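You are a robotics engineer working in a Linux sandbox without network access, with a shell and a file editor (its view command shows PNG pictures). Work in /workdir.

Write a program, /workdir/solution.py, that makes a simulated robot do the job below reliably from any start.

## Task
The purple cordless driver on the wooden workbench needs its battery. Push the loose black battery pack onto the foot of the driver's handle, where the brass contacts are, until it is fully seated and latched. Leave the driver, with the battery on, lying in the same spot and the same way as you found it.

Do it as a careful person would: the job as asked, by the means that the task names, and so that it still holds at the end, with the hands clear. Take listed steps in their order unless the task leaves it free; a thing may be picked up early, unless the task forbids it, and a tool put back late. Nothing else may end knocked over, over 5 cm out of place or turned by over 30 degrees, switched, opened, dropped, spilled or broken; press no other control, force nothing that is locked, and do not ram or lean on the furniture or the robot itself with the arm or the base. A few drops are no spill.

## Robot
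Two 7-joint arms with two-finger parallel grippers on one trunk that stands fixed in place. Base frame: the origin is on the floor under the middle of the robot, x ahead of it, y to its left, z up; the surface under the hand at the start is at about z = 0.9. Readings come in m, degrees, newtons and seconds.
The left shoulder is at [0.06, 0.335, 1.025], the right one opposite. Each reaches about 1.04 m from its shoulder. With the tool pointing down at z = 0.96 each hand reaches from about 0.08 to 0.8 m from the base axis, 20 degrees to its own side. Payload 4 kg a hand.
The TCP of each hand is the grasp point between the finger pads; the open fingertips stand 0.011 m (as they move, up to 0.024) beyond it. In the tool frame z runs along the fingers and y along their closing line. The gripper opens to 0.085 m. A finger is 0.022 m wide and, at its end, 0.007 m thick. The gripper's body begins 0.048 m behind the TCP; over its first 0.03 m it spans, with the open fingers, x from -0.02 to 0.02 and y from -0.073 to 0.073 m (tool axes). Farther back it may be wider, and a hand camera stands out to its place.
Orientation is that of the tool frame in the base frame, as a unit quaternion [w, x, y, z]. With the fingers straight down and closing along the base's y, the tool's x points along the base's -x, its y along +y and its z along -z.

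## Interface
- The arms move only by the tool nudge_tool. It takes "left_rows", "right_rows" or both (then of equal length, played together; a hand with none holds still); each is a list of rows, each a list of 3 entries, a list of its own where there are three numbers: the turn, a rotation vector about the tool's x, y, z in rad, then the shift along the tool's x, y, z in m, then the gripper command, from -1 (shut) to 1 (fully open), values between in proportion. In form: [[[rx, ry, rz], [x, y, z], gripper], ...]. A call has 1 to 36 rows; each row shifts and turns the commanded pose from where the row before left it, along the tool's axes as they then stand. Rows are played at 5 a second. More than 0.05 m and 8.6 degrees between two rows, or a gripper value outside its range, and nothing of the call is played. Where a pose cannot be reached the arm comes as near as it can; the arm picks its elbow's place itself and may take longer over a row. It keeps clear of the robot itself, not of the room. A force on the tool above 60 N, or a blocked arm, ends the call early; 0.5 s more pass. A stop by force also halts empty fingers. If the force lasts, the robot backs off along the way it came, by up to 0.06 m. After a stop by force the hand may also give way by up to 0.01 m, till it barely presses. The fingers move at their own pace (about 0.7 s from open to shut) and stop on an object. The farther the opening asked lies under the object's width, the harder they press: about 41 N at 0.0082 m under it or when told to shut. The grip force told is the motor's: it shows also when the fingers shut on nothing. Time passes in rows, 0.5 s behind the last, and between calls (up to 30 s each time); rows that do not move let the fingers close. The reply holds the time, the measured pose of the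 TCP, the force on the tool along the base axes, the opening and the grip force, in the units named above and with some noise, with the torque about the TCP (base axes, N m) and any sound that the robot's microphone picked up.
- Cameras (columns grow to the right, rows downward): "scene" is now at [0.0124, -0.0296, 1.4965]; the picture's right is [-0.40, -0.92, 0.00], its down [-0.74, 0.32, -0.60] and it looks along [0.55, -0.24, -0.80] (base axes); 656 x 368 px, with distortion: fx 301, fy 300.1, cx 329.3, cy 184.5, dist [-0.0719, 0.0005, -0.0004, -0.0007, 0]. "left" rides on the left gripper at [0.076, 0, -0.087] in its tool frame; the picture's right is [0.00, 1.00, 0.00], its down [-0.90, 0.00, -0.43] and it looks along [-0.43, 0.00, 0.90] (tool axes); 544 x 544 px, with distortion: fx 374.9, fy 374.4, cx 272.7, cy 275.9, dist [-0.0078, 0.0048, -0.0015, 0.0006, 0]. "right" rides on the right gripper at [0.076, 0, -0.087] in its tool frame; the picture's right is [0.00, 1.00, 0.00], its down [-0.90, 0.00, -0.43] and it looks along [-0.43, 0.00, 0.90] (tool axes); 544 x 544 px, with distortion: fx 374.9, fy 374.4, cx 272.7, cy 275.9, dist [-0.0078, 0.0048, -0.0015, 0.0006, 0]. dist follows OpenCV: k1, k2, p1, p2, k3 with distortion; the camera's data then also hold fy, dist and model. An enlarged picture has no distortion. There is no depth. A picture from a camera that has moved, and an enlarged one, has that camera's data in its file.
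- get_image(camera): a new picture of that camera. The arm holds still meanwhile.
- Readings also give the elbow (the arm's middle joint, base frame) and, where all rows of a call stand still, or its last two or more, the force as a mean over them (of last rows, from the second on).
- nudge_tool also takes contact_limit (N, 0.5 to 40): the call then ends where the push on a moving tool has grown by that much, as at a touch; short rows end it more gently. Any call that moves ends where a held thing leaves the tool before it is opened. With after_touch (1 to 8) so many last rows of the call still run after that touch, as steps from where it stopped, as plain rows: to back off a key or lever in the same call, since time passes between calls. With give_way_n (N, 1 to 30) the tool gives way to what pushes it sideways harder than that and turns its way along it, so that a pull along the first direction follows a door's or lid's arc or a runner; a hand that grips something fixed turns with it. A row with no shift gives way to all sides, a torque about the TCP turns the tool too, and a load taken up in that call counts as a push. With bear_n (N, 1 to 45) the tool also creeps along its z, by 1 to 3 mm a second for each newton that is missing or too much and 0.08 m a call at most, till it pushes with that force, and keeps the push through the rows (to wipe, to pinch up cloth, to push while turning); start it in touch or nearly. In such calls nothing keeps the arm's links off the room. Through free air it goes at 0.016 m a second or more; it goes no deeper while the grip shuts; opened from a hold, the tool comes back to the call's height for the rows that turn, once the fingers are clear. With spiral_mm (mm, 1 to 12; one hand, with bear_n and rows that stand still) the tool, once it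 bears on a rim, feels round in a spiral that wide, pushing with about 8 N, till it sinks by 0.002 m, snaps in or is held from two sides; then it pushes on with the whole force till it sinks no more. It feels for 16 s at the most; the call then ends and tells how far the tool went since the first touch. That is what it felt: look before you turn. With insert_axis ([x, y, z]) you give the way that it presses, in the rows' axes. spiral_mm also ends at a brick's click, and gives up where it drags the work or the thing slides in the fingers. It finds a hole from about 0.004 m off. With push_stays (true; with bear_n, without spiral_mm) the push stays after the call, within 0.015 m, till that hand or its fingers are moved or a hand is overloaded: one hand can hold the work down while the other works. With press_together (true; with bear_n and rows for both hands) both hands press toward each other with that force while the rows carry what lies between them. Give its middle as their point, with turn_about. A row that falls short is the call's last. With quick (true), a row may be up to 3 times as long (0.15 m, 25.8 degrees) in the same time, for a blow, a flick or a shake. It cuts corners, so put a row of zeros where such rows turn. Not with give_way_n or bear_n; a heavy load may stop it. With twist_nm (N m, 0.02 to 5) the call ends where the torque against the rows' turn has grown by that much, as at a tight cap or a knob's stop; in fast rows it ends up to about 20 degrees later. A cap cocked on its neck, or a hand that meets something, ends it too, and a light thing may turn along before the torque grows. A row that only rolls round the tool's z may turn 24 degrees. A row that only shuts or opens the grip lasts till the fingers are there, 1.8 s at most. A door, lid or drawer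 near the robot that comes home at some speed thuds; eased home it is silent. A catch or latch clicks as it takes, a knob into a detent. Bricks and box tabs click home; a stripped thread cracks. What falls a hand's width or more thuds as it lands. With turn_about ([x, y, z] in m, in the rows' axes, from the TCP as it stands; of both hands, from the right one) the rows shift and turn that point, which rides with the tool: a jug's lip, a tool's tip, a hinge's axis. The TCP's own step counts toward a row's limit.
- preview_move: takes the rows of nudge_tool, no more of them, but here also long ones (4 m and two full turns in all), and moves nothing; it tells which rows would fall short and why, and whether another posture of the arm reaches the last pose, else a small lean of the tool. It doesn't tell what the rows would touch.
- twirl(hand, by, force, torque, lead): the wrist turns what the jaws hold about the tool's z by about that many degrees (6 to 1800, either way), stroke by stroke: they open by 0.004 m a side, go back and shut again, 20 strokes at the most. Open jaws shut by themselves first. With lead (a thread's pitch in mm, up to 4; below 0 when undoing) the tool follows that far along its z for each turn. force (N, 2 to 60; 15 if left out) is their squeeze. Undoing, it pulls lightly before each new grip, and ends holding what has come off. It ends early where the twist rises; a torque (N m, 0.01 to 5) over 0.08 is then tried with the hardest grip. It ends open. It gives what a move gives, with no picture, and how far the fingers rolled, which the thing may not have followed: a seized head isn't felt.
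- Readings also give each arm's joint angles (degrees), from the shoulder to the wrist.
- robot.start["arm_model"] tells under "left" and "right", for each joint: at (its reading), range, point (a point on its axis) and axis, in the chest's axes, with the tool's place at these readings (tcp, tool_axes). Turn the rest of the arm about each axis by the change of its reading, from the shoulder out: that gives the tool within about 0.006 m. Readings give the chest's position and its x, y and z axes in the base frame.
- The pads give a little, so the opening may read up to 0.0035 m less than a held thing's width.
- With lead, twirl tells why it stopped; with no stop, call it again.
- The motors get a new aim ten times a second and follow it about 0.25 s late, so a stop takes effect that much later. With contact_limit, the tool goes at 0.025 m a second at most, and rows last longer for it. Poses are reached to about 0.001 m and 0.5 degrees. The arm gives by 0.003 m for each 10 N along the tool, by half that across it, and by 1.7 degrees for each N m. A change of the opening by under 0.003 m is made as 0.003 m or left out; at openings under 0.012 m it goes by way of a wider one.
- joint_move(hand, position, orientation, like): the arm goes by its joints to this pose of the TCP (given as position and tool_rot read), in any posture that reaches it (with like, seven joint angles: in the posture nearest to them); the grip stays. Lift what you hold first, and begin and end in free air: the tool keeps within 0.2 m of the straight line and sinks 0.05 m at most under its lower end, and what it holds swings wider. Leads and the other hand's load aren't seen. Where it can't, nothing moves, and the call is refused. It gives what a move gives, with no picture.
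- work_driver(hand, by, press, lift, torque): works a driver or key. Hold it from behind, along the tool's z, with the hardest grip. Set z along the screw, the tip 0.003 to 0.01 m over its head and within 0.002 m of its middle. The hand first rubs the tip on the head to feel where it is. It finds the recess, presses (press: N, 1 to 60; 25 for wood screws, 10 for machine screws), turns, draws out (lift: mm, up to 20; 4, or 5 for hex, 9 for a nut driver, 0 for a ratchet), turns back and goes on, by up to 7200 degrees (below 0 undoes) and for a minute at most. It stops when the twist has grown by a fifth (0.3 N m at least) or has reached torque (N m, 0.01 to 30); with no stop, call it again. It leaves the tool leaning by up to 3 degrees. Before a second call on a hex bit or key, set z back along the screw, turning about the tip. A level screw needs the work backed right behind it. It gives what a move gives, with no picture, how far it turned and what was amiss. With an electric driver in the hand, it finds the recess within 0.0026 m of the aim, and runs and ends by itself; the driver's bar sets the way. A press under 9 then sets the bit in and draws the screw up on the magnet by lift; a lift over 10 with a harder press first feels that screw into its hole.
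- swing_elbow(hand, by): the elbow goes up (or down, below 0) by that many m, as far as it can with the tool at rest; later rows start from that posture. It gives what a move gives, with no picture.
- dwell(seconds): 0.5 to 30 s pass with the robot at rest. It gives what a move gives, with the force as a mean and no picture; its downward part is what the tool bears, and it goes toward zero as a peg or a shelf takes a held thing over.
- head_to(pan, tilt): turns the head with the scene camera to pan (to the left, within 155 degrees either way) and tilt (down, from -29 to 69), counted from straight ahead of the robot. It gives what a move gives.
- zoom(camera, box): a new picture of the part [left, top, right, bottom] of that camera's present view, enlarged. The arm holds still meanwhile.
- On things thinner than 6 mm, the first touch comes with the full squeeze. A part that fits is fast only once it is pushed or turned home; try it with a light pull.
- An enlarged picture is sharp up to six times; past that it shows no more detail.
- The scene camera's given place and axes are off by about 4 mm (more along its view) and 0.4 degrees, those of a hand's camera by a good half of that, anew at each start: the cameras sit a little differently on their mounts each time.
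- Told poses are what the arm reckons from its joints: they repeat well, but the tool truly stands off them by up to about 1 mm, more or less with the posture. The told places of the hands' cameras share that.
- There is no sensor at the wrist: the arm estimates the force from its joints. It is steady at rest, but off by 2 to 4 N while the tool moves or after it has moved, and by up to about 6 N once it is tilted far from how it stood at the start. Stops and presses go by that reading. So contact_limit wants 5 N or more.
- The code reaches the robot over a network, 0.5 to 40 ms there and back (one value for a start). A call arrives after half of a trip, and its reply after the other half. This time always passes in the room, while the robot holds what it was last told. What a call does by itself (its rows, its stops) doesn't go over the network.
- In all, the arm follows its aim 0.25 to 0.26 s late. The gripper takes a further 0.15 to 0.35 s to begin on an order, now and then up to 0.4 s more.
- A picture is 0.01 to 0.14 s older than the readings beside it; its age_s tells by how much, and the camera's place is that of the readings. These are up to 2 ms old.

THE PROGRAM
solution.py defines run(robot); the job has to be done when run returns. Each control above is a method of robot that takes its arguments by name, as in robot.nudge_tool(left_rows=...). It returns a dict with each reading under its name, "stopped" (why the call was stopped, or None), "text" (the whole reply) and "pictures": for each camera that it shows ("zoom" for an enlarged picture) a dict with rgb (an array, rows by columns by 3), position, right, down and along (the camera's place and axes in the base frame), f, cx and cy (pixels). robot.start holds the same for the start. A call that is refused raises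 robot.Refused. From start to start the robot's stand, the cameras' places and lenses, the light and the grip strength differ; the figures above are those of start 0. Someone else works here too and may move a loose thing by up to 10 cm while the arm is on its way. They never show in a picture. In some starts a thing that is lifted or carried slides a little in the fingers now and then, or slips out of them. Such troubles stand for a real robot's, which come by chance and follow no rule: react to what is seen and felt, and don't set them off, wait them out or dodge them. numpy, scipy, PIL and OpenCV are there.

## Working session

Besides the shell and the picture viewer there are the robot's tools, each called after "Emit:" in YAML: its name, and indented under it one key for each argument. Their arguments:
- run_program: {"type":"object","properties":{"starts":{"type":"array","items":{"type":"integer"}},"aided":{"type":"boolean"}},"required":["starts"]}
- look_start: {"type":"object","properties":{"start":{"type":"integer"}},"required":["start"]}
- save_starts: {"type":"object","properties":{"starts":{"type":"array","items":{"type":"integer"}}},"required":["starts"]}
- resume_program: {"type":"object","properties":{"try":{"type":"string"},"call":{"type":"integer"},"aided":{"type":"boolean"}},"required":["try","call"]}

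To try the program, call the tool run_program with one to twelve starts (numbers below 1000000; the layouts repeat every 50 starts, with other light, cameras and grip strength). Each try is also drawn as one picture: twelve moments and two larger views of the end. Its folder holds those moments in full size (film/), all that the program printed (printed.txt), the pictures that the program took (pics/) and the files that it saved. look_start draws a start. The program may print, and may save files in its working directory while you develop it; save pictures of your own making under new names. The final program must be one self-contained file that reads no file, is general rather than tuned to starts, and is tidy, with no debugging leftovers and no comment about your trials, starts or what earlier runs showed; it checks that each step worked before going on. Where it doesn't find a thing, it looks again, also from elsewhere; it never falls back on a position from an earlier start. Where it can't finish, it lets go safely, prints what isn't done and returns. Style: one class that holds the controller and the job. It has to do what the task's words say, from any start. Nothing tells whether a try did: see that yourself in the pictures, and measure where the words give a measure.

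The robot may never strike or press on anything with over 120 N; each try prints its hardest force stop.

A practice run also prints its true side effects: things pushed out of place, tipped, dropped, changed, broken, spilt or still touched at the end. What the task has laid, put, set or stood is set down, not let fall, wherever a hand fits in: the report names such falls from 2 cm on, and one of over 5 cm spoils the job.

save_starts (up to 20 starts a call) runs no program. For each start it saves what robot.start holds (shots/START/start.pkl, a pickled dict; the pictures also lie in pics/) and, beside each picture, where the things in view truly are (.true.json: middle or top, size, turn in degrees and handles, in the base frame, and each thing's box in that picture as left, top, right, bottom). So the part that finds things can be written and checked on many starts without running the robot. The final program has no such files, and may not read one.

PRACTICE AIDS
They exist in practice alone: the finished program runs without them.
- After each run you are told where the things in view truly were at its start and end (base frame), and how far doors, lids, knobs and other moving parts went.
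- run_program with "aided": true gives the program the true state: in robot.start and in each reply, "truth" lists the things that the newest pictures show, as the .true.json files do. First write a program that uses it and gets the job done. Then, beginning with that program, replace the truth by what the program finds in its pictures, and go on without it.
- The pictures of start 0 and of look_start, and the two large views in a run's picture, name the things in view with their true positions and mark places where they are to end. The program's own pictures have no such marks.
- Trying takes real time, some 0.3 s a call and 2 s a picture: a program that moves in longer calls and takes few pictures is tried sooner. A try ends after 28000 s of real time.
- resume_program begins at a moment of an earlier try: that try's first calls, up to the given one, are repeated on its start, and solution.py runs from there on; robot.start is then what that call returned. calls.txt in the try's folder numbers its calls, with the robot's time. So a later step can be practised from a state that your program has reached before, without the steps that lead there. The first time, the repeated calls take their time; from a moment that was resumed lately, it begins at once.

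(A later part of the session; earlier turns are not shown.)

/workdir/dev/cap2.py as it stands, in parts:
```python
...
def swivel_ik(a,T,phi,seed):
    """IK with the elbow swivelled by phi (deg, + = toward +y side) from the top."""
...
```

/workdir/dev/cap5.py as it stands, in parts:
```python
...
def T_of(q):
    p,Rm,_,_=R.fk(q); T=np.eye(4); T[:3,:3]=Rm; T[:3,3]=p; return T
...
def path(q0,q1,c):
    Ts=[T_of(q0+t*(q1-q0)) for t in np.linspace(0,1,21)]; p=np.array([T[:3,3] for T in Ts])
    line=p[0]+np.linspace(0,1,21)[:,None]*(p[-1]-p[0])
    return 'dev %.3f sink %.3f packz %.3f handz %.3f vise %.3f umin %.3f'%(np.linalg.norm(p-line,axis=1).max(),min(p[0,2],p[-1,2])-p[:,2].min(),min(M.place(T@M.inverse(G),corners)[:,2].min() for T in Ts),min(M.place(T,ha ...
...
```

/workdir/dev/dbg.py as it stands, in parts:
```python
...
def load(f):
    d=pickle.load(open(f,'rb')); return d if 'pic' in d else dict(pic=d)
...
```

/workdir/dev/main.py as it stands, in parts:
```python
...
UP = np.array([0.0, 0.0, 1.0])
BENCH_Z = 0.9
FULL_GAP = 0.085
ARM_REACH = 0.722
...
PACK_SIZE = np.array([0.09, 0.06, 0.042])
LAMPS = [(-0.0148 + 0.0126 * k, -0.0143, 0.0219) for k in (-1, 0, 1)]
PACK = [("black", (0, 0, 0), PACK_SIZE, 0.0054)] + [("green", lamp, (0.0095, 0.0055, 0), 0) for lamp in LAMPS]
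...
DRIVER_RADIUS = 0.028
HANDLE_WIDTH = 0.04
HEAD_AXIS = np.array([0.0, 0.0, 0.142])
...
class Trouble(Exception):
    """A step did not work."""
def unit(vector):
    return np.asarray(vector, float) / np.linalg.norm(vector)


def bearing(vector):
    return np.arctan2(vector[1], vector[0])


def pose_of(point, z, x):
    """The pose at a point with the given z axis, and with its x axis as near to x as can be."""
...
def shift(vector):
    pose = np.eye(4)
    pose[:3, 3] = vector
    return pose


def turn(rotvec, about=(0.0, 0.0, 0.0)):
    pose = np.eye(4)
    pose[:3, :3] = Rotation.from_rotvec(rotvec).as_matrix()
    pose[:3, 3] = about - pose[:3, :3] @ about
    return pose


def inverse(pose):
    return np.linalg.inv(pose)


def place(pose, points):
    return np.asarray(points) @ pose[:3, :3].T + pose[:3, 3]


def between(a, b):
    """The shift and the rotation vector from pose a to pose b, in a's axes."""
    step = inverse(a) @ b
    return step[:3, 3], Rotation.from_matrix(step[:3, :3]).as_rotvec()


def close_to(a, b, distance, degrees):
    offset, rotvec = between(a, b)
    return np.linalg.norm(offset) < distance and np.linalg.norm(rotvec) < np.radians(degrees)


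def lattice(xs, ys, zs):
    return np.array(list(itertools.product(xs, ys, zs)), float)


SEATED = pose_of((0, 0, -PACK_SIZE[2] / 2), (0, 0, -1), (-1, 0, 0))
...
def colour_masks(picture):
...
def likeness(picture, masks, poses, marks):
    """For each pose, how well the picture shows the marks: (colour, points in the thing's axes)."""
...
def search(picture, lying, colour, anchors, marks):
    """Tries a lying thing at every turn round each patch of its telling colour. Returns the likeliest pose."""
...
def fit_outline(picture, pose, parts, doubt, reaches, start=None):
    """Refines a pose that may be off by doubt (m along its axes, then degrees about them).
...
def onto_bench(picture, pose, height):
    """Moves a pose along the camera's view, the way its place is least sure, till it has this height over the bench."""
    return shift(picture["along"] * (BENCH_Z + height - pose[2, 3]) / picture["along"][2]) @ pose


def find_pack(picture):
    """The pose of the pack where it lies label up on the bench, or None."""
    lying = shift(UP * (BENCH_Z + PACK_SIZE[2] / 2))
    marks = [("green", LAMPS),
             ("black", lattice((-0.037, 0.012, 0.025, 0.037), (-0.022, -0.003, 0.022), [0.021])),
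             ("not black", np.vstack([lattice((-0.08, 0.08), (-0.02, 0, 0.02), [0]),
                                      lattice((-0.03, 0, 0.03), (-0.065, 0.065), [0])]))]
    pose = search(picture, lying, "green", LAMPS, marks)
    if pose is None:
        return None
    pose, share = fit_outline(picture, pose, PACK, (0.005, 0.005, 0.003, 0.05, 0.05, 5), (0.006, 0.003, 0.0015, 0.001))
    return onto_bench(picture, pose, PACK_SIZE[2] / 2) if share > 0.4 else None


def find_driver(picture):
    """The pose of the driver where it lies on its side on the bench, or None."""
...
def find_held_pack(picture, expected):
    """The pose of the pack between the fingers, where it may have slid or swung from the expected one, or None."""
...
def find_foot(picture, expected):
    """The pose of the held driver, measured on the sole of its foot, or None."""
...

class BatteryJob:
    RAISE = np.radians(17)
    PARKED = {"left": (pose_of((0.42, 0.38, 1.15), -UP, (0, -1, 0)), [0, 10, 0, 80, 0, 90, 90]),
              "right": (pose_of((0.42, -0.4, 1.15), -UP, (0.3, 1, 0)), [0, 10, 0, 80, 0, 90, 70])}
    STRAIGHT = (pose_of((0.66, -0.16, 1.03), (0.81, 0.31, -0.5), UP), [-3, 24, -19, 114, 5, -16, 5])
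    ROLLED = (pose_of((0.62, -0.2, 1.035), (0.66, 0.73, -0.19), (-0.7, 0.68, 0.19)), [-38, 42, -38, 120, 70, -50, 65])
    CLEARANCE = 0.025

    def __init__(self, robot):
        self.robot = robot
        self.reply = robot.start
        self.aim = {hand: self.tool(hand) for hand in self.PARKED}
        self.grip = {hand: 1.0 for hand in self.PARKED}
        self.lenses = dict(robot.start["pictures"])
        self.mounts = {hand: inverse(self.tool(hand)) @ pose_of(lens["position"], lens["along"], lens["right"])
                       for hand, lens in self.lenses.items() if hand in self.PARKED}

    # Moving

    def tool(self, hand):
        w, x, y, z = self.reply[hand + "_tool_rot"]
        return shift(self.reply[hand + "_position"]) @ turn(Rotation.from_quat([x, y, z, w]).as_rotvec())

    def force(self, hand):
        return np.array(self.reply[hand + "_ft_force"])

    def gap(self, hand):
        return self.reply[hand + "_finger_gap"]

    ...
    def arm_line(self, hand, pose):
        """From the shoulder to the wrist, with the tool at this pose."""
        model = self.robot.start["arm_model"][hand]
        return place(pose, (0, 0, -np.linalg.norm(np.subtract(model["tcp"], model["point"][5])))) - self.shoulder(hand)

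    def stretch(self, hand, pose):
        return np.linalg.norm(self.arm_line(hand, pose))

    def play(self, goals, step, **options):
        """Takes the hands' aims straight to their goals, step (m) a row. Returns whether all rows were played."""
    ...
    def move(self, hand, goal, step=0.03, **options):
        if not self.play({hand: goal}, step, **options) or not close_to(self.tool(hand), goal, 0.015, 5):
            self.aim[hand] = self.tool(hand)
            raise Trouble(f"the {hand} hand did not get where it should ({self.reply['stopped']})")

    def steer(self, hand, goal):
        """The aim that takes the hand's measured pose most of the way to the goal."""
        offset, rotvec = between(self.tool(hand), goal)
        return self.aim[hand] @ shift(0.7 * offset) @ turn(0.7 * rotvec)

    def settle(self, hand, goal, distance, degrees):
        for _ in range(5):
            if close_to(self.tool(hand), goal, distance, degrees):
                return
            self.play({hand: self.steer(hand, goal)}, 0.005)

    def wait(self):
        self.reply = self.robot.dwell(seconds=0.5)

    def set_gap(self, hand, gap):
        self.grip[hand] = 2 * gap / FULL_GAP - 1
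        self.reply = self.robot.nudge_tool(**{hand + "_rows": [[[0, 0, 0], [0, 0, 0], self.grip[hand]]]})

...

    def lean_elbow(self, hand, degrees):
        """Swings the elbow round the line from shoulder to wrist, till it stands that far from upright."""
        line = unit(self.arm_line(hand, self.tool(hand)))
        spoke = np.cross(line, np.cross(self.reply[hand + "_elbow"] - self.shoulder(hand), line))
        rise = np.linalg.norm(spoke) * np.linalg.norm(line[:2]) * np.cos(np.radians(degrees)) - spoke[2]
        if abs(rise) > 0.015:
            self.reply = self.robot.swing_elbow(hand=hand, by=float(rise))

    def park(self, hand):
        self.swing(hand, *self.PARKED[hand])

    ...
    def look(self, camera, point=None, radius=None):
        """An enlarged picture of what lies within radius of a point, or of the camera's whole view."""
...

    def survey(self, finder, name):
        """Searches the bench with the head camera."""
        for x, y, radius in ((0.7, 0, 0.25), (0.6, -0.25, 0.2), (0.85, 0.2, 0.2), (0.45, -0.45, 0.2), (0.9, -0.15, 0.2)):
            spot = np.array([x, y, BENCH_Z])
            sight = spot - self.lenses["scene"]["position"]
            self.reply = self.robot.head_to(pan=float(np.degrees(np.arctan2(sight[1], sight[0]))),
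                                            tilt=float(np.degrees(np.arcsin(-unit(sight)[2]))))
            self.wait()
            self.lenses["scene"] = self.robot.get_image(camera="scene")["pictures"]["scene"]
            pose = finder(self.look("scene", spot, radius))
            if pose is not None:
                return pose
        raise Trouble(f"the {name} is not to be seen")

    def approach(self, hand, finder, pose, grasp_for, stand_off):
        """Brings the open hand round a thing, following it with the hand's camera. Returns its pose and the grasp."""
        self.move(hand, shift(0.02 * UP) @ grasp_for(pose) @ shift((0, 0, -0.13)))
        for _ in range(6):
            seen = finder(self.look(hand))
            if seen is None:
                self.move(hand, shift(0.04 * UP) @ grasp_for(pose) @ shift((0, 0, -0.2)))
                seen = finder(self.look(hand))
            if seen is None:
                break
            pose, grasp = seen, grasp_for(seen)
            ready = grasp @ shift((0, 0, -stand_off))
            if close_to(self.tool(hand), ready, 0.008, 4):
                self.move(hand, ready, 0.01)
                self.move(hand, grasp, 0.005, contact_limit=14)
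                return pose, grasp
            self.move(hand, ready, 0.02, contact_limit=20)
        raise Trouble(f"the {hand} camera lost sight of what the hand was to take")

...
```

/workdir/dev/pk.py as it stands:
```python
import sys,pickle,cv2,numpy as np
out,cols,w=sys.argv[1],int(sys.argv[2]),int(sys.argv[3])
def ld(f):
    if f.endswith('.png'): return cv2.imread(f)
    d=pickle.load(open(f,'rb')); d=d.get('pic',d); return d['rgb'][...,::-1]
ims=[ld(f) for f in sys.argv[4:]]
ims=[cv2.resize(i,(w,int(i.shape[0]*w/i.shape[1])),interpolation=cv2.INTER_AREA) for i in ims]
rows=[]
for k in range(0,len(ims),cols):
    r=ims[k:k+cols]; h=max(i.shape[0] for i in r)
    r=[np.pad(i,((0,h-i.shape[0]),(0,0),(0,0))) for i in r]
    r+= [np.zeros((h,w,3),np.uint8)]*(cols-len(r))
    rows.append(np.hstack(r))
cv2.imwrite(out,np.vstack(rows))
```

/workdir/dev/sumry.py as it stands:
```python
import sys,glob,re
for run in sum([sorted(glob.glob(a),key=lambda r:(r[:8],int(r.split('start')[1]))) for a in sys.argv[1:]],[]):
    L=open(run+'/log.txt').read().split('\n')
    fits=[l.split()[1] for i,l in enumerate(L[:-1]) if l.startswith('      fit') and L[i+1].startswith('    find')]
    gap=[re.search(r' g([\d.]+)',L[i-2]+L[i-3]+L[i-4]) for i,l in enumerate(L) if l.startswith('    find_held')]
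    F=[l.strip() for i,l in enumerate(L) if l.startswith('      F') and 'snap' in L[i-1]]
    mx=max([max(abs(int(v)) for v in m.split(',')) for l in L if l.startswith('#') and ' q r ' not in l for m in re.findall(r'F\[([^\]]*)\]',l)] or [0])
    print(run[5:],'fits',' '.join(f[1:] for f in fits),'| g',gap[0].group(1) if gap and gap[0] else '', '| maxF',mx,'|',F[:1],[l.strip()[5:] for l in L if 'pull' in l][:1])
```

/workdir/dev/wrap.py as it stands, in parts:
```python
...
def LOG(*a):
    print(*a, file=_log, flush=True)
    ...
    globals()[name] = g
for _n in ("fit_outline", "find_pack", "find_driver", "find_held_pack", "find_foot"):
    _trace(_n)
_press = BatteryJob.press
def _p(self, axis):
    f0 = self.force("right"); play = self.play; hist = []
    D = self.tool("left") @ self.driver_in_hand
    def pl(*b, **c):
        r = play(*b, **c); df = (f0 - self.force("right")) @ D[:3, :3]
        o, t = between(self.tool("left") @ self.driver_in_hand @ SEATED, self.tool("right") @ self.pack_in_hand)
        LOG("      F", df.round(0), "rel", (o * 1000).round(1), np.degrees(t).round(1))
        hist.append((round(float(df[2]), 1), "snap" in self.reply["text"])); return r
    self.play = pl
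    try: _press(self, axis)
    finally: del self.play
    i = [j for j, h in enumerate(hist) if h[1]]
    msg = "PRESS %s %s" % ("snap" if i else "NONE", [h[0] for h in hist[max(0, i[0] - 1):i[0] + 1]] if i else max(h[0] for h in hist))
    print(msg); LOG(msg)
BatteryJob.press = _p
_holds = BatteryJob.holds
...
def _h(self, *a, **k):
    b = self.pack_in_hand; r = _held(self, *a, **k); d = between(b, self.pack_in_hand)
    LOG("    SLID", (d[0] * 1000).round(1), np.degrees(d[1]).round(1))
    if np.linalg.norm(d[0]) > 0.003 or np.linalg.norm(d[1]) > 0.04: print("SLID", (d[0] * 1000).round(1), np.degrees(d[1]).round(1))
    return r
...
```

```bash
cd /workdir && python dev/sumry.py 'runs/026*' | cut -c1-200; sed -n '/find_foot/,/PRESS snap/p' runs/026_start27/log.txt | grep -v 'zoom\| q r \|fit ' | cut -c1-140 | awk '!/^      F/ || NR%2==0'
```

```text
026_start18 fits .75 .94 .95 .85 .82 .77 .73 .66 .89 .72 .71 | g 61.9 | maxF 10 | ['F [ 0.  3. 26.] rel [-0.7 -0.7  0.6] [-0.4  0.  -0.1]'] ['8.3 N, 0.4 mm']
026_start19 fits .71 .93 .95 .91 .82 .78 .80 .68 .89 .75 .75 | g 60.0 | maxF 12 | ['F [-1.  2. 21.] rel [-0.8 -1.5  0.2] [0.6 0.6 0.1]'] ['7.2 N, -0.2 mm']
026_start20 fits .64 .91 .95 .87 .76 .79 .77 .66 .91 .72 .71 | g 61.2 | maxF 10 | ['F [ 0.  7. 21.] rel [-0.9 -1.4 -0.9] [ 0.1  0.1 -0.2]'] ['6.1 N, -0.1 mm']
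026_start21 fits .70 .92 .93 .93 .79 .72 .73 .71 .87 .75 .71 | g 60.4 | maxF 15 | ['F [-1.  3. 29.] rel [-1.1 -1.  -0.6] [ 0.3 -0.2  0.2]'] ['10.2 N, -0.0 mm']
026_start22 fits .73 .93 .95 .85 .90 .76 .82 .70 .89 .77 .75 | g 59.8 | maxF 10 | ['F [-0.  6. 25.] rel [ 0.1 -1.2 -0.7] [-0.   0.3  0.1]'] ['5.4 N, 0.6 mm']
026_start23 fits .73 .94 .95 .89 .79 .84 .80 .68 .91 .78 .78 | g 59.9 | maxF 11 | ['F [-1.  4. 20.] rel [-0.6 -3.7 -1.4] [1.4 0.  0.5]'] ['8.1 N, 0.3 mm']
026_start24 fits .71 .94 .94 .92 .83 .76 .79 .70 .89 .76 .75 | g 60.1 | maxF 8 | ['F [ 1. -2. 25.] rel [-0.1  0.3 -0. ] [ 0.4 -0.1  0.3]'] ['9.0 N, 0.1 mm']
026_start25 fits .70 .93 .94 .93 .84 .87 .80 .68 .89 .79 .76 | g 60.1 | maxF 10 | ['F [-1.  5. 25.] rel [-0.1 -0.3 -0.3] [-0.4 -0.2  0.3]'] ['7.9 N, 0.3 mm']
026_start26 fits .69 .93 .94 .84 .78 .79 .83 .70 .79 .78 .77 | g 60.1 | maxF 10 | ['F [-0. -0. 20.] rel [-0.2 -1.6  0.3] [ 0.8  0.2 -0.2]'] ['8.8 N, 0.3 mm']
026_start27 fits .72 .94 .94 .93 .92 .74 .73 .70 .87 .80 .78 .80 .87 .77 .76 | g 60.1 | maxF 10 | ['F [ 2. -4. 27.] rel [-0.5  0.8 -0. ] [0.3 0.3 0. ]'] ['2.8 N, 5.9 mm']
026_start28 fits .74 .93 .91 .91 .88 .78 .80 .70 .89 .72 .73 | g 59.9 | maxF 9 | ['F [-2.  0. 24.] rel [-0.5 -4.2 -1.4] [1.1 0.1 0.3]'] ['6.6 N, 0.5 mm']
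026_start29 fits .73 .92 .95 .84 .85 .79 .80 .69 .89 .80 .78 | g 60.0 | maxF 10 | ['F [-2.  1. 36.] rel [-0.4  0.2 -0.1] [-0.6 -0.2 -0.1]'] ['8.4 N, 0.4 mm']
    find_foot (array([ 0.6078, -0.0751,  0.9678]), -80.0)
#45 70.3 r [0.5488, -0.1043, 0.9857] g60.1 F[0, 0, -4] q[-34, 48, -39, 126, 71, -50, 76]  
#46 71.5 r [0.5492, -0.1054, 0.9859] g60.1 F[1, 0, -4] q[-42, 55, -51, 126, 69, -39, 82]  
    find_held_pack (array([ 0.5672, -0.0818,  0.9786]), 99.1)
    SLID [ 0.1  0.6 -3.7] [0.3 0.8 0.1]
#49 74.0 r [0.5683, -0.1019, 0.9813] g60.1 F[0, -1, -4] q[-40, 57, -51, 121, 73, -38, 78]  
#50 74.7 r [0.5678, -0.1034, 0.9809] g60.1 F[0, -1, -4] q[-41, 57, -51, 122, 73, -38, 79]  
#51 75.4 r [0.568, -0.1024, 0.9812] g60.1 F[0, -1, -4] q[-40, 57, -51, 122, 73, -38, 79]  
#52 76.1 r [0.5684, -0.1024, 0.9801] g60.1 F[0, -1, -4] q[-40, 57, -51, 121, 73, -38, 79]  
#53 76.9 r [0.5676, -0.1023, 0.9805] g60.1 F[0, -1, -4] q[-40, 57, -51, 122, 73, -38, 79]  
#54 77.6 r [0.5682, -0.1036, 0.9806] g60.1 F[0, -1, -4] q[-41, 57, -51, 122, 73, -38, 79]  
    find_held_pack (array([ 0.5861, -0.0798,  0.9737]), 99.9)
    SLID [ 0.2 -0.   0. ] [ 0.1 -0.  -0.1]
      F [-0.  1. -0.] rel [-0.1  0.8 -0.1] [ 0.2  0.  -0.1]
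      F [1. 0. 1.] rel [-0.1 -0.5 -1.2] [ 0.3  0.  -0.2]
      F [1. 1. 5.] rel [-1.9 -0.6 -1.5] [0.7 0.3 0.1]
      F [-0.  1.  8.] rel [-2.1 -0.8 -1.5] [0.3 0.1 0. ]
      F [-3.  2. 14.] rel [-1.8 -0.6 -1.5] [ 0.7  0.3 -0.2]
      F [-2.  1. 20.] rel [-2.1 -0.7 -1.4] [ 0.9  0.2 -0.1]
      F [-3.  1. 26.] rel [-1.8 -0.3 -1.4] [ 0.9 -0.2  0.3]
      F [-4.  0. 32.] rel [-1.6 -0.3 -1.2] [ 0.6 -0.3  0.2]
      F [-5.  0. 37.] rel [-1.5 -0.7 -1.7] [ 1.  -0.5 -0. ]
      F [-6. -0. 42.] rel [-1.6 -0.7 -2.2] [ 0.4 -0.  -0.2]
      F [-0.  0.  2.] rel [-0.2  2.1 -2.5] [ 0.3  0.2 -0.3]
PRESS NONE 41.6
#78 96.5 r [0.5662, -0.1039, 0.981] g60.1 F[1, -1, -4] q[-41, 57, -51, 122, 73, -38, 79]  ['stops so far: 1']
      pull 2.8 N, 5.9 mm
#79 97.8 r [0.5477, -0.1075, 0.9864] g60.1 F[1, -1, -4] q[-42, 55, -51, 125, 72, -39, 81]  ['stops so far: 1']
#80 99.1 r [0.5478, -0.1072, 0.9863] g60.1 F[2, -1, -5] q[-33, 48, -35, 126, 73, -53, 74]  ['stops so far: 1']
    find_held_pack (array([ 0.5643, -0.084 ,  0.9792]), 99.2)
    SLID [-0.4  0.2  1.3] [0.7 0.8 0.3]
#83 102.9 r [0.5703, -0.2367, 0.9872] g60.1 F[1, -1, -4] q[-46, 49, -30, 114, 100, -61, 56]  ['stops so far: 1']
    find_foot (array([ 0.6104, -0.0758,  0.9739]), -79.6)
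#86 106.1 r [0.5513, -0.1074, 0.9965] g60.1 F[0, -1, -4] q[-33, 45, -36, 123, 78, -51, 66]  ['stops so far: 1']
#87 109.9 r [0.5518, -0.1072, 0.9962] g60.1 F[0, -1, -3] q[31, 52, 58, 125, 65, -113, 45]  ['stops so far: 1']
    find_held_pack (array([ 0.5675, -0.0837,  0.9891]), 100.4)
    SLID [ 0.  -0.3  0.1] [-0.2 -0.1  0. ]
#90 112.5 r [0.573, -0.1032, 0.9888] g60.1 F[0, -2, -5] q[26, 49, 48, 121, 66, -104, 46]  ['stops so far: 1']
    find_held_pack (array([ 0.5885, -0.0799,  0.9811]), 100.3)
    SLID [-0.1  0.4  0.1] [-0.1  0.  -0. ]
      F [ 1. -0.  5.] rel [0.1 0.8 1.5] [-0.3  0.6 -0.2]
      F [ 2. -1.  8.] rel [-0.3  0.1  1.3] [-0.2  0.3 -0.4]
      F [ 2. -1. 14.] rel [-0.6  0.5  1.2] [-0.4 -0.4 -0.2]
      F [ 3. -4. 20.] rel [-0.8  0.3  1.1] [-0.2 -0.4 -0.5]
      F [ 3. -4. 25.] rel [-0.7  0.7  0.7] [-0.3 -0.   0.1]
      F [ 1. -0.  1.] rel [-0.1  0.8 -0.1] [-0.   0.8 -0.1]
PRESS snap [25.2, 26.6]
```

```bash
cd /workdir && grep -h 'stops so far' runs/026_start27/log.txt | head -1 | cut -c150-400; cat > dev/sw.py <<'EOF'
import sys; sys.path.insert(0,'dev')
from cap5 import *
import glob,re
def swivel(q):
    p,Rm,P,A=R.fk(q); n=unit(P[5]-P[1]); e=P[3]-P[1]; u=unit(UP-n*n[2]); v=np.cross(u,n); return np.degrees(np.arctan2(e@v,e@u))
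for run in sorted(glob.glob('runs/02[56]_start*')):
    out=[]; L=open(run+'/log.txt').read().split('\n'); qs=[]
    for i,l in enumerate(L):
        m=re.match(r'#(\d+) \S+ r .*q(\[.*?\])',l)
        if m and int(m.group(1))>22: qs.append((i,np.radians(eval(m.group(2)))))
    sw=[int(swivel(q)) for i,q in qs]; sw=[s for k,s in enumerate(sw) if k==0 or abs(s-sw[k-1])>1]
    k=[i for i,l in enumerate(L) if l.startswith('      F')][0]; q=[q for i,q in qs if i<k][-1]; T=T_of(q)
    lam=None
    d=[l for l in L[:k] if 'find_foot' in l][0]; foot=np.array(eval(d[d.index('['):d.index(']')+1])); yaw=np.radians(float(d.split(',')[-1][:-1])+90)
    ax=np.array([np.cos(yaw)*.96,np.sin(yaw)*.96,-.28])
    print(run[5:],sw,[int(cap(R,swivel_ik(R,T,phi,np.degrees(q)),-ax,foot,0.4)[0]) for phi in (-20,-25,-30,-35,-42,-50)])
EOF
python dev/sw.py
```

```text
cked; the commanded pose is now the measured one ['stops so far: 1', 'stopped in row 1 (left hand): the arm was blocked; the commanded pose is now the measured one']
025_start11 [-8, -23, -20, -22, -26, -42, -26, -20] [43, 46, 50, 54, 62, 76]
025_start14 [-8, -23, -21, -24, -27, -42, -44, -26, -20] [45, 48, 51, 56, 63, 77]
025_start15 [-8, -22, -26, -42, -25, -21] [46, 49, 53, 58, 66, 58]
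025_start16 [-8, -23, -19, -22, -27, 40, 32, 27, 23] [42, 44, 48, 52, 60, 73]
025_start17 [-8, -23, -20, -23, -27, -42, -26, -20] [45, 48, 51, 55, 63, 75]
025_start8 [-8, -22, -18, -22, -25, -42, -27, -21] [45, 47, 51, 55, 62, 63]
026_start18 [-8, -22, -19, -22, -24, -43, -46, -26, -24, -22] [46, 50, 54, 59, 69, 65]
026_start19 [-8, -23, -20, -23, -27, -41, -26, -21] [46, 49, 53, 57, 66, 80]
026_start20 [-8, -22, -24, -26, -42, -45, -26, -24, -21] [45, 48, 52, 56, 64, 63]
026_start21 [-8, -22, -19, -21, -26, -41, -43, -41, -27, -20] [45, 48, 52, 57, 66, 83]
026_start22 [-8, -23, -20, -23, -27, -41, -25, -19] [45, 48, 51, 56, 64, 78]
026_start23 [-8, -23, -19, -22, -27, -41, -43, -26, -23, -18] [41, 43, 46, 50, 56, 67]
026_start24 [-8, -22, -24, -26, -43, -44, -46, -26, -22] [48, 52, 56, 62, 74, 79]
026_start25 [-8, -22, -24, -26, -42, -26, -24, -21] [44, 47, 51, 55, 62, 64]
026_start26 [-8, -23, -19, -21, -27, 41, 34, 31, 27, 25] [43, 46, 49, 54, 61, 75]
026_start27 [-9, -22, -20, -23, -28, -40, -26, -23, -25, 41, 33, 28, 25, 23] [41, 43, 46, 50, 58, 70]
026_start28 [-8, -22, -19, -22, -26, -42, -45, -26, -24, -19] [43, 46, 49, 53, 60, 72]
026_start29 [-8, -23, -21, -24, -27, -41, -43, -26, -20] [45, 48, 51, 56, 64, 77]
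```

```bash
cd /workdir && python - <<'EOF'
import pickle
st=pickle.load(open('shots/0/start.pkl','rb'))
print(st['arm_model']['right']['range'])
EOF
python dev/pk.py pics/a.png 3 520 runs/026_start22/z010.pkl runs/026_start22/z013.pkl runs/026_start22/z030.pkl
```

```text
[[-175.0, 175.0], [-126.0, 126.0], [-175.0, 175.0], [2.0, 145.0], [-175.0, 175.0], [-117.0, 117.0], [-175.0, 175.0]]Traceback (most recent call last):
  File "/workdir/dev/pk.py", line 6, in <module>
    ims=[ld(f) for f in sys.argv[4:]]
         ~~^^^
  File "/workdir/dev/pk.py", line 5, in ld
    d=pickle.load(open(f,'rb')); d=d.get('pic',d); return d['rgb'][...,::-1]
                  ~~~~^^^^^^^^
FileNotFoundError: [Errno 2] No such file or directory: 'runs/026_start22/z030.pkl'
```

```bash
cd /workdir && python - <<'EOF'
s=open('dev/main.py').read()
def rep(a,b):
    global s
    assert s.count(a)==1,(s.count(a),a); s=s.replace(a,b)
def swap(start,end,new):
    global s
    a=s.index(start); b=s.index(end,a) if end else len(s)
    s=s[:a]+new+s[b:]
rep('''    return onto_bench(picture, pose, PACK_SIZE[2] / 2) if share > 0.4 else None
''','''    return onto_bench(picture, pose, PACK_SIZE[2] / 2) if share > 0.6 else None


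def find_tumbled_pack(picture, like=None):
    """The pose of the pack where it lies on a side, an end or its label, or None.

    The label is where it is on the pose like, else where the lamps show, else on the face that is turned away."""
    fits = []
    for axis in range(3):
        lying = shift(UP * (BENCH_Z + PACK_SIZE[axis] / 2))
        lying[:3, :3] = np.roll(np.eye(3), 2 - axis, axis=0)
        inside = lattice(*np.outer(PACK_SIZE, (-0.35, 0, 0.35)))
        ring = np.roll(lattice((-1, 0, 1), (-1, 0, 1), [0]), axis + 1, axis=1) * (PACK_SIZE / 2 + 0.035)
        pose = search(picture, lying, "black", [np.zeros(3)], [("black", inside), ("not black", ring[ring.any(axis=1)])])
        if pose is not None:
            doubt = np.concatenate([(0.005, 0.005, 0.005), np.where(np.arange(3) == axis, 8, 0.05)])
            pose, share = fit_outline(picture, pose, PACK[:1], doubt, (0.012, 0.006, 0.003, 0.0015, 0.001))
            fits.append((share, onto_bench(picture, pose, PACK_SIZE[axis] / 2)))
    share, pose = max(fits, key=lambda fit: fit[0], default=(0, None))
    if share < 0.6:
        return None
    flips = np.array([pose] + [pose @ turn(np.pi * axis) for axis in np.eye(3)])
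    if like is not None:
        return min(flips, key=lambda flip: np.linalg.norm(between(like, flip)[1]))
    lit = likeness(picture, colour_masks(picture), flips, [("green", LAMPS)])
    return flips[np.argmax(lit if lit.max() > 0.5 else flips[:, :3, 2] @ (pose[:3, 3] - picture["position"]))]
''')
rep('''class BatteryJob:
''','''def pack_is_seated(picture, driver):
    seat = driver @ SEATED
    pose, share = fit_outline(picture, seat, PACK[:1], (0.003, 0.001, 0.003, 1, 3, 1), (0.005, 0.002, 0.001))
    return share > 0.4 and close_to(seat, pose, 0.006, 5)


class BatteryJob:
    TRIES = 5
''')
rep('''                       for hand, lens in self.lenses.items() if hand in self.PARKED}
''','''                       for hand, lens in self.lenses.items() if hand in self.PARKED}
        self.found_at = None
        self.free_spot = None
        self.pack_in_hand = None
        self.driver_in_hand = None
        self.waiting = None
        self.latched = False
''')
swap("    def lean_elbow(self","    def park(self","")
swap("    def survey(self","    def approach(self",'''    def survey(self, finder):
        """Searches the bench with the head camera. Returns the pose that the finder gives, or None."""
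        for x, y, radius in ((0.7, 0, 0.25), (0.6, -0.25, 0.2), (0.85, 0.2, 0.2), (0.45, -0.45, 0.2), (0.9, -0.15, 0.2)):
            spot = np.array([x, y, BENCH_Z])
            sight = spot - self.lenses["scene"]["position"]
            self.reply = self.robot.head_to(pan=float(np.degrees(bearing(sight))),
                                            tilt=float(np.degrees(np.arcsin(-unit(sight)[2]))))
            self.wait()
            self.lenses["scene"] = self.robot.get_image(camera="scene")["pictures"]["scene"]
            pose = finder(self.look("scene", spot, radius))
            if pose is not None:
                return pose
        return None

''')
swap("    def approach(self",None,'''    def take(self, hand, finder, pose, grasp_for):
        """Follows a thing with the hand's camera and grips it. Returns its pose."""
        self.move(hand, shift(0.02 * UP) @ grasp_for(pose) @ shift((0, 0, -0.13)))
        for _ in range(6):
            seen = finder(self.look(hand))
            if seen is None:
                self.move(hand, shift(0.04 * UP) @ grasp_for(pose) @ shift((0, 0, -0.2)))
                seen = finder(self.look(hand))
            if seen is None:
                break
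            pose, grasp = seen, grasp_for(seen)
            ready = grasp @ shift((0, 0, -0.07))
            if close_to(self.tool(hand), ready, 0.008, 4):
                self.move(hand, ready, 0.01)
                self.move(hand, grasp, 0.005, contact_limit=14)
                self.set_gap(hand, 0)
                return pose
            self.move(hand, ready, 0.02, contact_limit=20)
        raise Trouble(f"the {hand} camera lost sight of what the hand was to take")

    def release(self, hand, gap, back):
        """Opens the fingers and draws the hand back along them."""
        self.set_gap(hand, gap)
        self.move(hand, self.aim[hand] @ shift((0, 0, -back)), 0.015)

    # The pack

    def pack_grasp(self, pack):
        """A grip across the pack's width, leaning as far as the arm's reach asks for."""
        for lean in np.radians(np.arange(45, 66, 2)):
            grasp = pack @ pose_of((-0.018, 0, 0.009), (np.sin(lean), 0, -np.cos(lean)), UP)
            if self.stretch("right", shift(0.07 * UP) @ grasp) < ARM_REACH:
                break
        return grasp

    def swing_upright(self, pose):
        """Swings the right hand to a pose in which it points about down, with its wrist unwound."""
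        heading = bearing(self.arm_line("right", pose))
        roll = bearing(turn(-UP * heading)[:3, :3] @ pose[:3, 0])
        self.swing("right", pose, [float(np.degrees(heading)), 20, 0, 85, 0, 75, float(np.degrees(roll))])

    def set_pack_down(self, attitude):
        """Stands the held pack on the free spot, turned as in the pose attitude, and lets it go."""
        corners = lattice(*np.outer(PACK_SIZE, (-0.5, 0.5))) @ attitude[:3, :3].T
        pack = shift(self.free_spot[:3, 3] - attitude[:3, 3] - corners[:, 2].min() * UP) @ attitude
        self.carry(shift(0.03 * UP) @ pack, 0.02)
        self.play({"right": pack @ inverse(self.pack_in_hand)}, 0.005, contact_limit=8)
        self.pack_in_hand = None
        self.release("right", self.gap("right") + 0.014, 0.1)

    def turn_pack(self, pack):
        """Takes a pack that lies amiss from above, and lays it on the free spot a step nearer to how it should lie."""
        label_up, label_down = pack[2, 2] > 0.7, pack[2, 2] < -0.7
        lead, lean = ((0, -1, 0), 0) if label_up else ((1, 0, 0), 78) if label_down else ((0, 0, 1), 50)

        def grasp_for(pose):
            ahead = pose[:3, :3] @ lead
            top = pose[:3, 3] + (np.abs(pose[2, :3]) @ PACK_SIZE / 2 - 0.012) * UP
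            return pose_of(top + 0.015 * ahead, -UP, ahead) if label_down else pose_of(top, -UP, np.cross(UP, ahead))

        def finder(picture):
            return find_pack(picture) if label_up else find_tumbled_pack(picture, pack)

        self.set_gap("right", FULL_GAP)
        self.swing_upright(shift(0.15 * UP) @ grasp_for(pack))
        pack = self.take("right", finder, pack, grasp_for)
        if self.gap("right") < PACK_SIZE[2] - 0.007:
            raise Trouble("the pack is not in the hand")
        self.pack_in_hand = inverse(self.tool("right")) @ pack
        self.carry(shift(0.08 * UP) @ pack, 0.02)
        along, inward = self.free_spot[:3, 0], -self.free_spot[:3, 1]
        turned = turn(UP * (bearing(inward) - bearing(pack[:3, :3] @ lead)), pack[:3, 3]) @ pack
        turned[:3, 3] = [*self.free_spot[:2, 3], pack[2, 3] + 0.08]
        self.swing_upright(turned @ inverse(self.pack_in_hand))
        self.set_pack_down(turn(along * np.radians(lean)) @ turned)
        self.park("right")

    def ready_pack(self):
        """Finds the pack and sees to it that it lies label up, with its tail toward the right arm."""
        for _ in range(5):
            pack = self.survey(find_pack)
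            if pack is None:
                pack = self.survey(find_tumbled_pack)
            if pack is None:
                raise Trouble("the pack is not to be seen")
            line = self.arm_line("right", pose_of(pack[:3, 3] + 0.02 * UP, -UP, (1, 0, 0)))
            askew = np.degrees(bearing(turn(-UP * bearing(line))[:3, :3] @ pack[:3, 0]))
            if pack[2, 2] > 0.7 and (-20 < askew < 45 or np.linalg.norm(line) > ARM_REACH - 0.04):
                return pack
            self.turn_pack(pack)
        raise Trouble("the pack could not be turned the right way up")

    def held_pack(self):
        """Measures anew where the pack is in the right hand. Returns whether it has slid."""
        picture = self.look("right")
        expected = self.tool("right") @ self.pack_in_hand
        pack = find_held_pack(picture, expected)
        if pack is None or not -0.007 < self.gap("right") - PACK_SIZE[1] < 0.012:
            raise Trouble("the pack does not sit right in the hand")
        self.pack_in_hand = inverse(self.tool("right")) @ pack
        return not close_to(expected, pack, 0.0015, 1.5)

    def carry(self, pack, step):
        self.move("right", pack @ inverse(self.pack_in_hand), step)

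    def beside_foot(self, driver):
        """The pose of the held pack from which the right camera sees the foot past it."""
        eye = place(inverse(self.pack_in_hand), self.mounts["right"][:3, 3])
        nose, top = PACK_SIZE[0] / 2, PACK_SIZE[2] / 2
        hidden = eye[0] + (nose - eye[0]) * (eye[2] + top + self.CLEARANCE) / (eye[2] - top)
        return driver @ shift((hidden + 0.035, 0, -self.CLEARANCE)) @ SEATED

    def fetch_pack(self, driver):
        """Takes the pack, rolls it onto its side and waits with it near where the foot will be."""
        pack = self.ready_pack()
        self.set_gap("right", FULL_GAP)
        pack = self.take("right", find_pack, pack, self.pack_grasp)
        self.pack_in_hand = inverse(self.tool("right")) @ pack
        self.held_pack()
        self.carry(shift(0.072 * UP) @ pack, 0.02)
        self.swing("right", *self.STRAIGHT)
        held = self.swung(driver)
        self.waiting = shift(0.045 * UP + 0.04 * held[:3, 0]) @ self.beside_foot(held) @ inverse(self.pack_in_hand)
        self.swing("right", *self.ROLLED)
        self.move("right", self.waiting, 0.02)
        self.held_pack()

    # The driver

    def within_reach(self, driver):
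        while self.stretch("left", driver @ self.HANDLE_GRASP) > ARM_REACH - 0.005:
            driver = shift(-0.002 * unit(self.arm_line("left", driver @ self.HANDLE_GRASP) * [1, 1, 0])) @ driver
        return driver

    def raised(self, driver):
        """The lying driver, rolled about its head so that a hand fits round the foot."""
        return self.within_reach(driver @ turn((-self.RAISE, 0, 0), HEAD_AXIS))

    def swung(self, driver):
        """The raised driver, swung half across the left arm, where two wrist joints share the push."""
        raised = swung = self.raised(driver)
        for _ in range(3):
            swing = bearing(self.arm_line("left", swung @ self.HANDLE_GRASP)) + np.radians(46) - bearing(driver[:3, 2])
            swung = self.within_reach(turn(UP * swing, place(raised, self.HANDLE_GRASP[:3, 3])) @ raised)
        return swung

    def check_driver_held(self):
        if abs(self.gap("left") - HANDLE_WIDTH) > 0.005:
            raise Trouble("the driver's handle is not in the hand")

    def take_driver(self, driver):
        """Takes the driver by its handle and raises its foot. Returns how it lay."""
        self.set_gap("left", 0.07)
        driver = self.take("left", find_driver, driver, lambda pose: pose @ self.HANDLE_GRASP)
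        self.check_driver_held()
        if self.found_at is None:
            self.found_at = driver
        self.driver_in_hand = inverse(self.tool("left")) @ driver
        self.move("left", self.raised(driver) @ self.HANDLE_GRASP, 0.012)
        return driver

    def present_foot(self, driver):
        holding = self.swung(driver) @ self.HANDLE_GRASP
        self.move("left", holding, 0.012)
        self.settle("left", holding, 0.003, 2)

    def lay_driver(self):
        """Lays the held driver back as it was found, and lets it go."""
        grasp = inverse(self.driver_in_hand)
        if close_to(grasp, self.HANDLE_GRASP, 0.008, 5):
            grasp = self.HANDLE_GRASP
        self.move("left", self.raised(self.found_at) @ self.HANDLE_GRASP, 0.012)
        self.play({"left": shift(0.001 * UP) @ self.found_at @ grasp}, 0.006, contact_limit=20)
        self.driver_in_hand = None
        self.release("left", 0.065, 0.14)

    def check_result(self):
        picture = self.look("left")
        driver = find_driver(picture)
        if driver is None or not close_to(driver, self.found_at, 0.012, 5):
            raise Trouble("the driver does not lie as it was found")
        self.latched = pack_is_seated(picture, driver)
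        if not self.latched:
            raise Trouble("the pack is not on the foot")

    # Both together

    def measure_foot(self):
        """Holds the pack beside the foot, where the right camera sees both, and measures the driver in the hand."""
        self.check_driver_held()
        for aside in (0, 0.025):
            driver = self.tool("left") @ self.driver_in_hand
            self.carry(shift(aside * driver[:3, 0]) @ self.beside_foot(driver), 0.02)
            driver = find_foot(self.look("right", driver[:3, 3], 0.05 + aside), driver)
            if driver is not None:
                self.driver_in_hand = inverse(self.tool("left")) @ driver
                return
            self.held_pack()
        raise Trouble("the foot is not to be seen")

    def line_up(self, offset):
        """Brings the pack before the foot, square to it and all but touching."""
        self.carry(self.tool("left") @ self.driver_in_hand @ shift((0, 0, -self.CLEARANCE)) @ SEATED, 0.02)
        self.held_pack()
        for _ in range(3):
            poised = self.tool("left") @ self.driver_in_hand @ shift((*offset, -0.002)) @ SEATED
            self.carry(poised, 0.005)
            self.settle("right", poised @ inverse(self.pack_in_hand), 0.0006, 0.5)
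            if not self.held_pack():
                return
            self.move("right", shift(0.01 * poised[:3, 2]) @ self.aim["right"], 0.005)

    def press(self, axis):
        """Presses the pack and the foot together, each hand holding its line. Returns whether the latch snapped."""
        aims = dict(self.aim)
        left, right = self.tool("left"), self.tool("right")
        unloaded = self.force("right")

        def advance(hand, start):
            return np.dot(self.tool(hand)[:3, 3] - start[:3, 3], axis)

        for _ in range(35):
            goals = {"left": self.steer("left", left),
                     "right": self.steer("right", shift((advance("right", right) + 0.002) * axis) @ right)}
            played = self.play(goals, 0.005)
            snapped = "snap" in self.reply["text"]
            if snapped or not played or np.dot(unloaded - self.force("right"), axis) > 52 or advance("left", left) > 0.008:
                break
        closed = advance("right", right) - advance("left", left)
        self.play({"left": aims["left"], "right": shift(closed * axis) @ aims["right"]}, 0.006)
        return snapped

    def holds(self, axis):
        """Tries the pack with a light pull."""
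        def apart():
            return np.dot(self.tool("left")[:3, 3] - self.tool("right")[:3, 3], axis)

        aim, before = self.aim["right"], apart()
        self.play({"right": shift(-0.007 * axis) @ aim}, 0.003)
        fast = apart() - before < 0.004
        if fast:
            self.play({"right": shift(-0.001 * axis) @ aim}, 0.003)
        return fast

    def mate(self):
        for offset in ((0, 0), (0, 0), (0.0015, 0), (-0.0015, 0), (0, 0.0015), (0, -0.0015)):
            self.measure_foot()
            self.line_up(offset)
            axis = (self.tool("left") @ self.driver_in_hand)[:3, 2]
            self.latched = self.press(axis)
            self.check_driver_held()
            self.latched = self.holds(axis)
            if self.latched:
                return
            self.move("right", shift(-0.02 * axis) @ self.aim["right"], 0.006)
            self.held_pack()
        raise Trouble("the pack did not latch")

    def leave_foot(self):
        """Takes the right hand away from the foot, with the pack only if that is still loose."""
        if self.latched or self.gap("right") < PACK_SIZE[2] - 0.007:
            self.pack_in_hand = None
            self.release("right", 0.074, 0.09)
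        else:
            self.move("right", shift(0.06 * UP) @ self.aim["right"], 0.015)
        self.move("right", shift(0.04 * UP) @ self.waiting)

    # The job

    def work(self):
        self.park("left")
        self.park("right")
        driver = self.survey(find_driver)
        if driver is None:
            raise Trouble("the driver is not to be seen")
        if self.found_at is None:
            self.free_spot = pose_of(place(driver, (0.14, DRIVER_RADIUS, 0.055)), UP, -driver[:3, 0])
        if self.latched:
            self.take_driver(driver)
        else:
            self.fetch_pack(driver)
            self.present_foot(self.take_driver(driver))
            self.mate()
            self.leave_foot()
        self.lay_driver()
        self.check_result()

    def clear_left(self):
        if self.driver_in_hand is not None and self.gap("left") > HANDLE_WIDTH - 0.01:
            self.lay_driver()
        else:
            self.driver_in_hand = None
            self.release("left", 0.07, 0.05)
        self.park("left")

    def clear_right(self):
        if self.waiting is not None:
            self.waiting = None
            self.move("right", self.ROLLED[0])
            self.move("right", self.STRAIGHT[0])
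        elif self.tool("right")[2, 3] < BENCH_Z + 0.09:
            self.pack_in_hand = None
            self.release("right", FULL_GAP, 0.1)
        if self.pack_in_hand is not None and self.gap("right") > PACK_SIZE[2] - 0.007:
            flat = pose_of(self.free_spot[:3, 3] + 0.1 * UP, UP, self.free_spot[:3, 0])
            self.swing_upright(flat @ inverse(self.pack_in_hand))
            self.set_pack_down(flat)
        self.pack_in_hand = None

    def let_go(self):
        """Lays down whatever the hands hold and takes them away, each as far as it can."""
        for step in [self.leave_foot] * (self.waiting is not None) + [self.clear_left, self.clear_right]:
            try:
                step()
            except (Trouble, self.robot.Refused) as trouble:
                print(f"While letting go: {trouble}")

    def run(self):
        for _ in range(self.TRIES):
            try:
                self.work()
                print("Done: the pack is latched and the driver lies as it was found.")
                return
            except (Trouble, self.robot.Refused) as trouble:
                print(f"Letting go, because {trouble}")
                self.let_go()
        print("Not done: " + ("the driver may not lie as it was found." if self.latched else "the pack is not latched."))


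def run(robot):
    BatteryJob(robot).run()
''')
rep('''    CLEARANCE = 0.025
''','''    CLEARANCE = 0.025
    HANDLE_GRASP = shift((-0.008, -0.003, 0.057)) @ turn((np.radians(27), 0, 0)) @ pose_of((0, 0, 0), (0, 1, 0), UP)
''')
open('dev/main.py','w').write(s)
w=open('dev/wrap.py').read()
w=w.replace('"find_held_pack", "find_foot")','"find_held_pack", "find_foot", "find_tumbled_pack")')
w=w.replace("    try: _press(self, axis)\n","    try: r = _press(self, axis)\n").replace("    print(msg); LOG(msg)\n","    print(msg); LOG(msg); return r\n")
w=w.replace('''if np.linalg.norm(d[0]) > 0.003 or''','''self._nh = getattr(self, "_nh", 0) + 1
    if self._nh > 1 and np.linalg.norm(d[0]) > 0.003 or''')
open('dev/wrap.py','w').write(w)
EOF
cat > dev/inject.py <<'EOF'


import zlib as _z
def _drop(self, hand="right"):
    g = self.grip[hand]; self.set_gap(hand, FULL_GAP)
    self.play({hand: self.aim[hand] @ shift((0, 0, -0.05))}, 0.03); self.wait(); self.set_gap(hand, 0)
def _once(name, when, before=False):
    f = getattr(BatteryJob, name); n = [0]
    def g(self, *a, **k):
        n[0] += 1
        if before and n[0] == when[0]: print("INJECT before", name, when[0]); when[1](self)
        r = f(self, *a, **k)
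        if not before and n[0] == when[0]: print("INJECT after", name, when[0]); when[1](self)
        return r
    setattr(BatteryJob, name, g)
_run2 = run
def run(robot):
    PLAN(robot)
    _run2(robot)
EOF
cat > dev/e1.py <<'EOF'
def PLAN(robot):
    k = _z.crc32(robot.start["pictures"]["scene"]["rgb"].tobytes()) % 4
    [lambda: _once("swing", (3, _drop)), lambda: _once("swing", (4, _drop)), lambda: _once("measure_foot", (1, _drop)), lambda: _once("held_pack", (2, _drop))][k]()
EOF
cat dev/main.py dev/wrap.py dev/inject.py dev/e1.py > solution.py && python -c "
import solution as S, numpy as np
print(S.BatteryJob.HANDLE_GRASP.round(3))
for a in range(3): print(np.roll(np.eye(3),2-a,axis=0)[:,a], np.linalg.det(np.roll(np.eye(3),2-a,axis=0)), np.roll([1,1,0],a+1))
" && rm -f log.txt
```

```text
[[ 0.     1.     0.    -0.008]
 [-0.454  0.     0.891 -0.003]
 [ 0.891  0.     0.454  0.057]
 [ 0.     0.     0.     1.   ]]
[0. 0. 1.] 1.0 [0 1 1]
[0. 0. 1.] 1.0 [1 0 1]
[0. 0. 1.] 1.0 [1 1 0]
```

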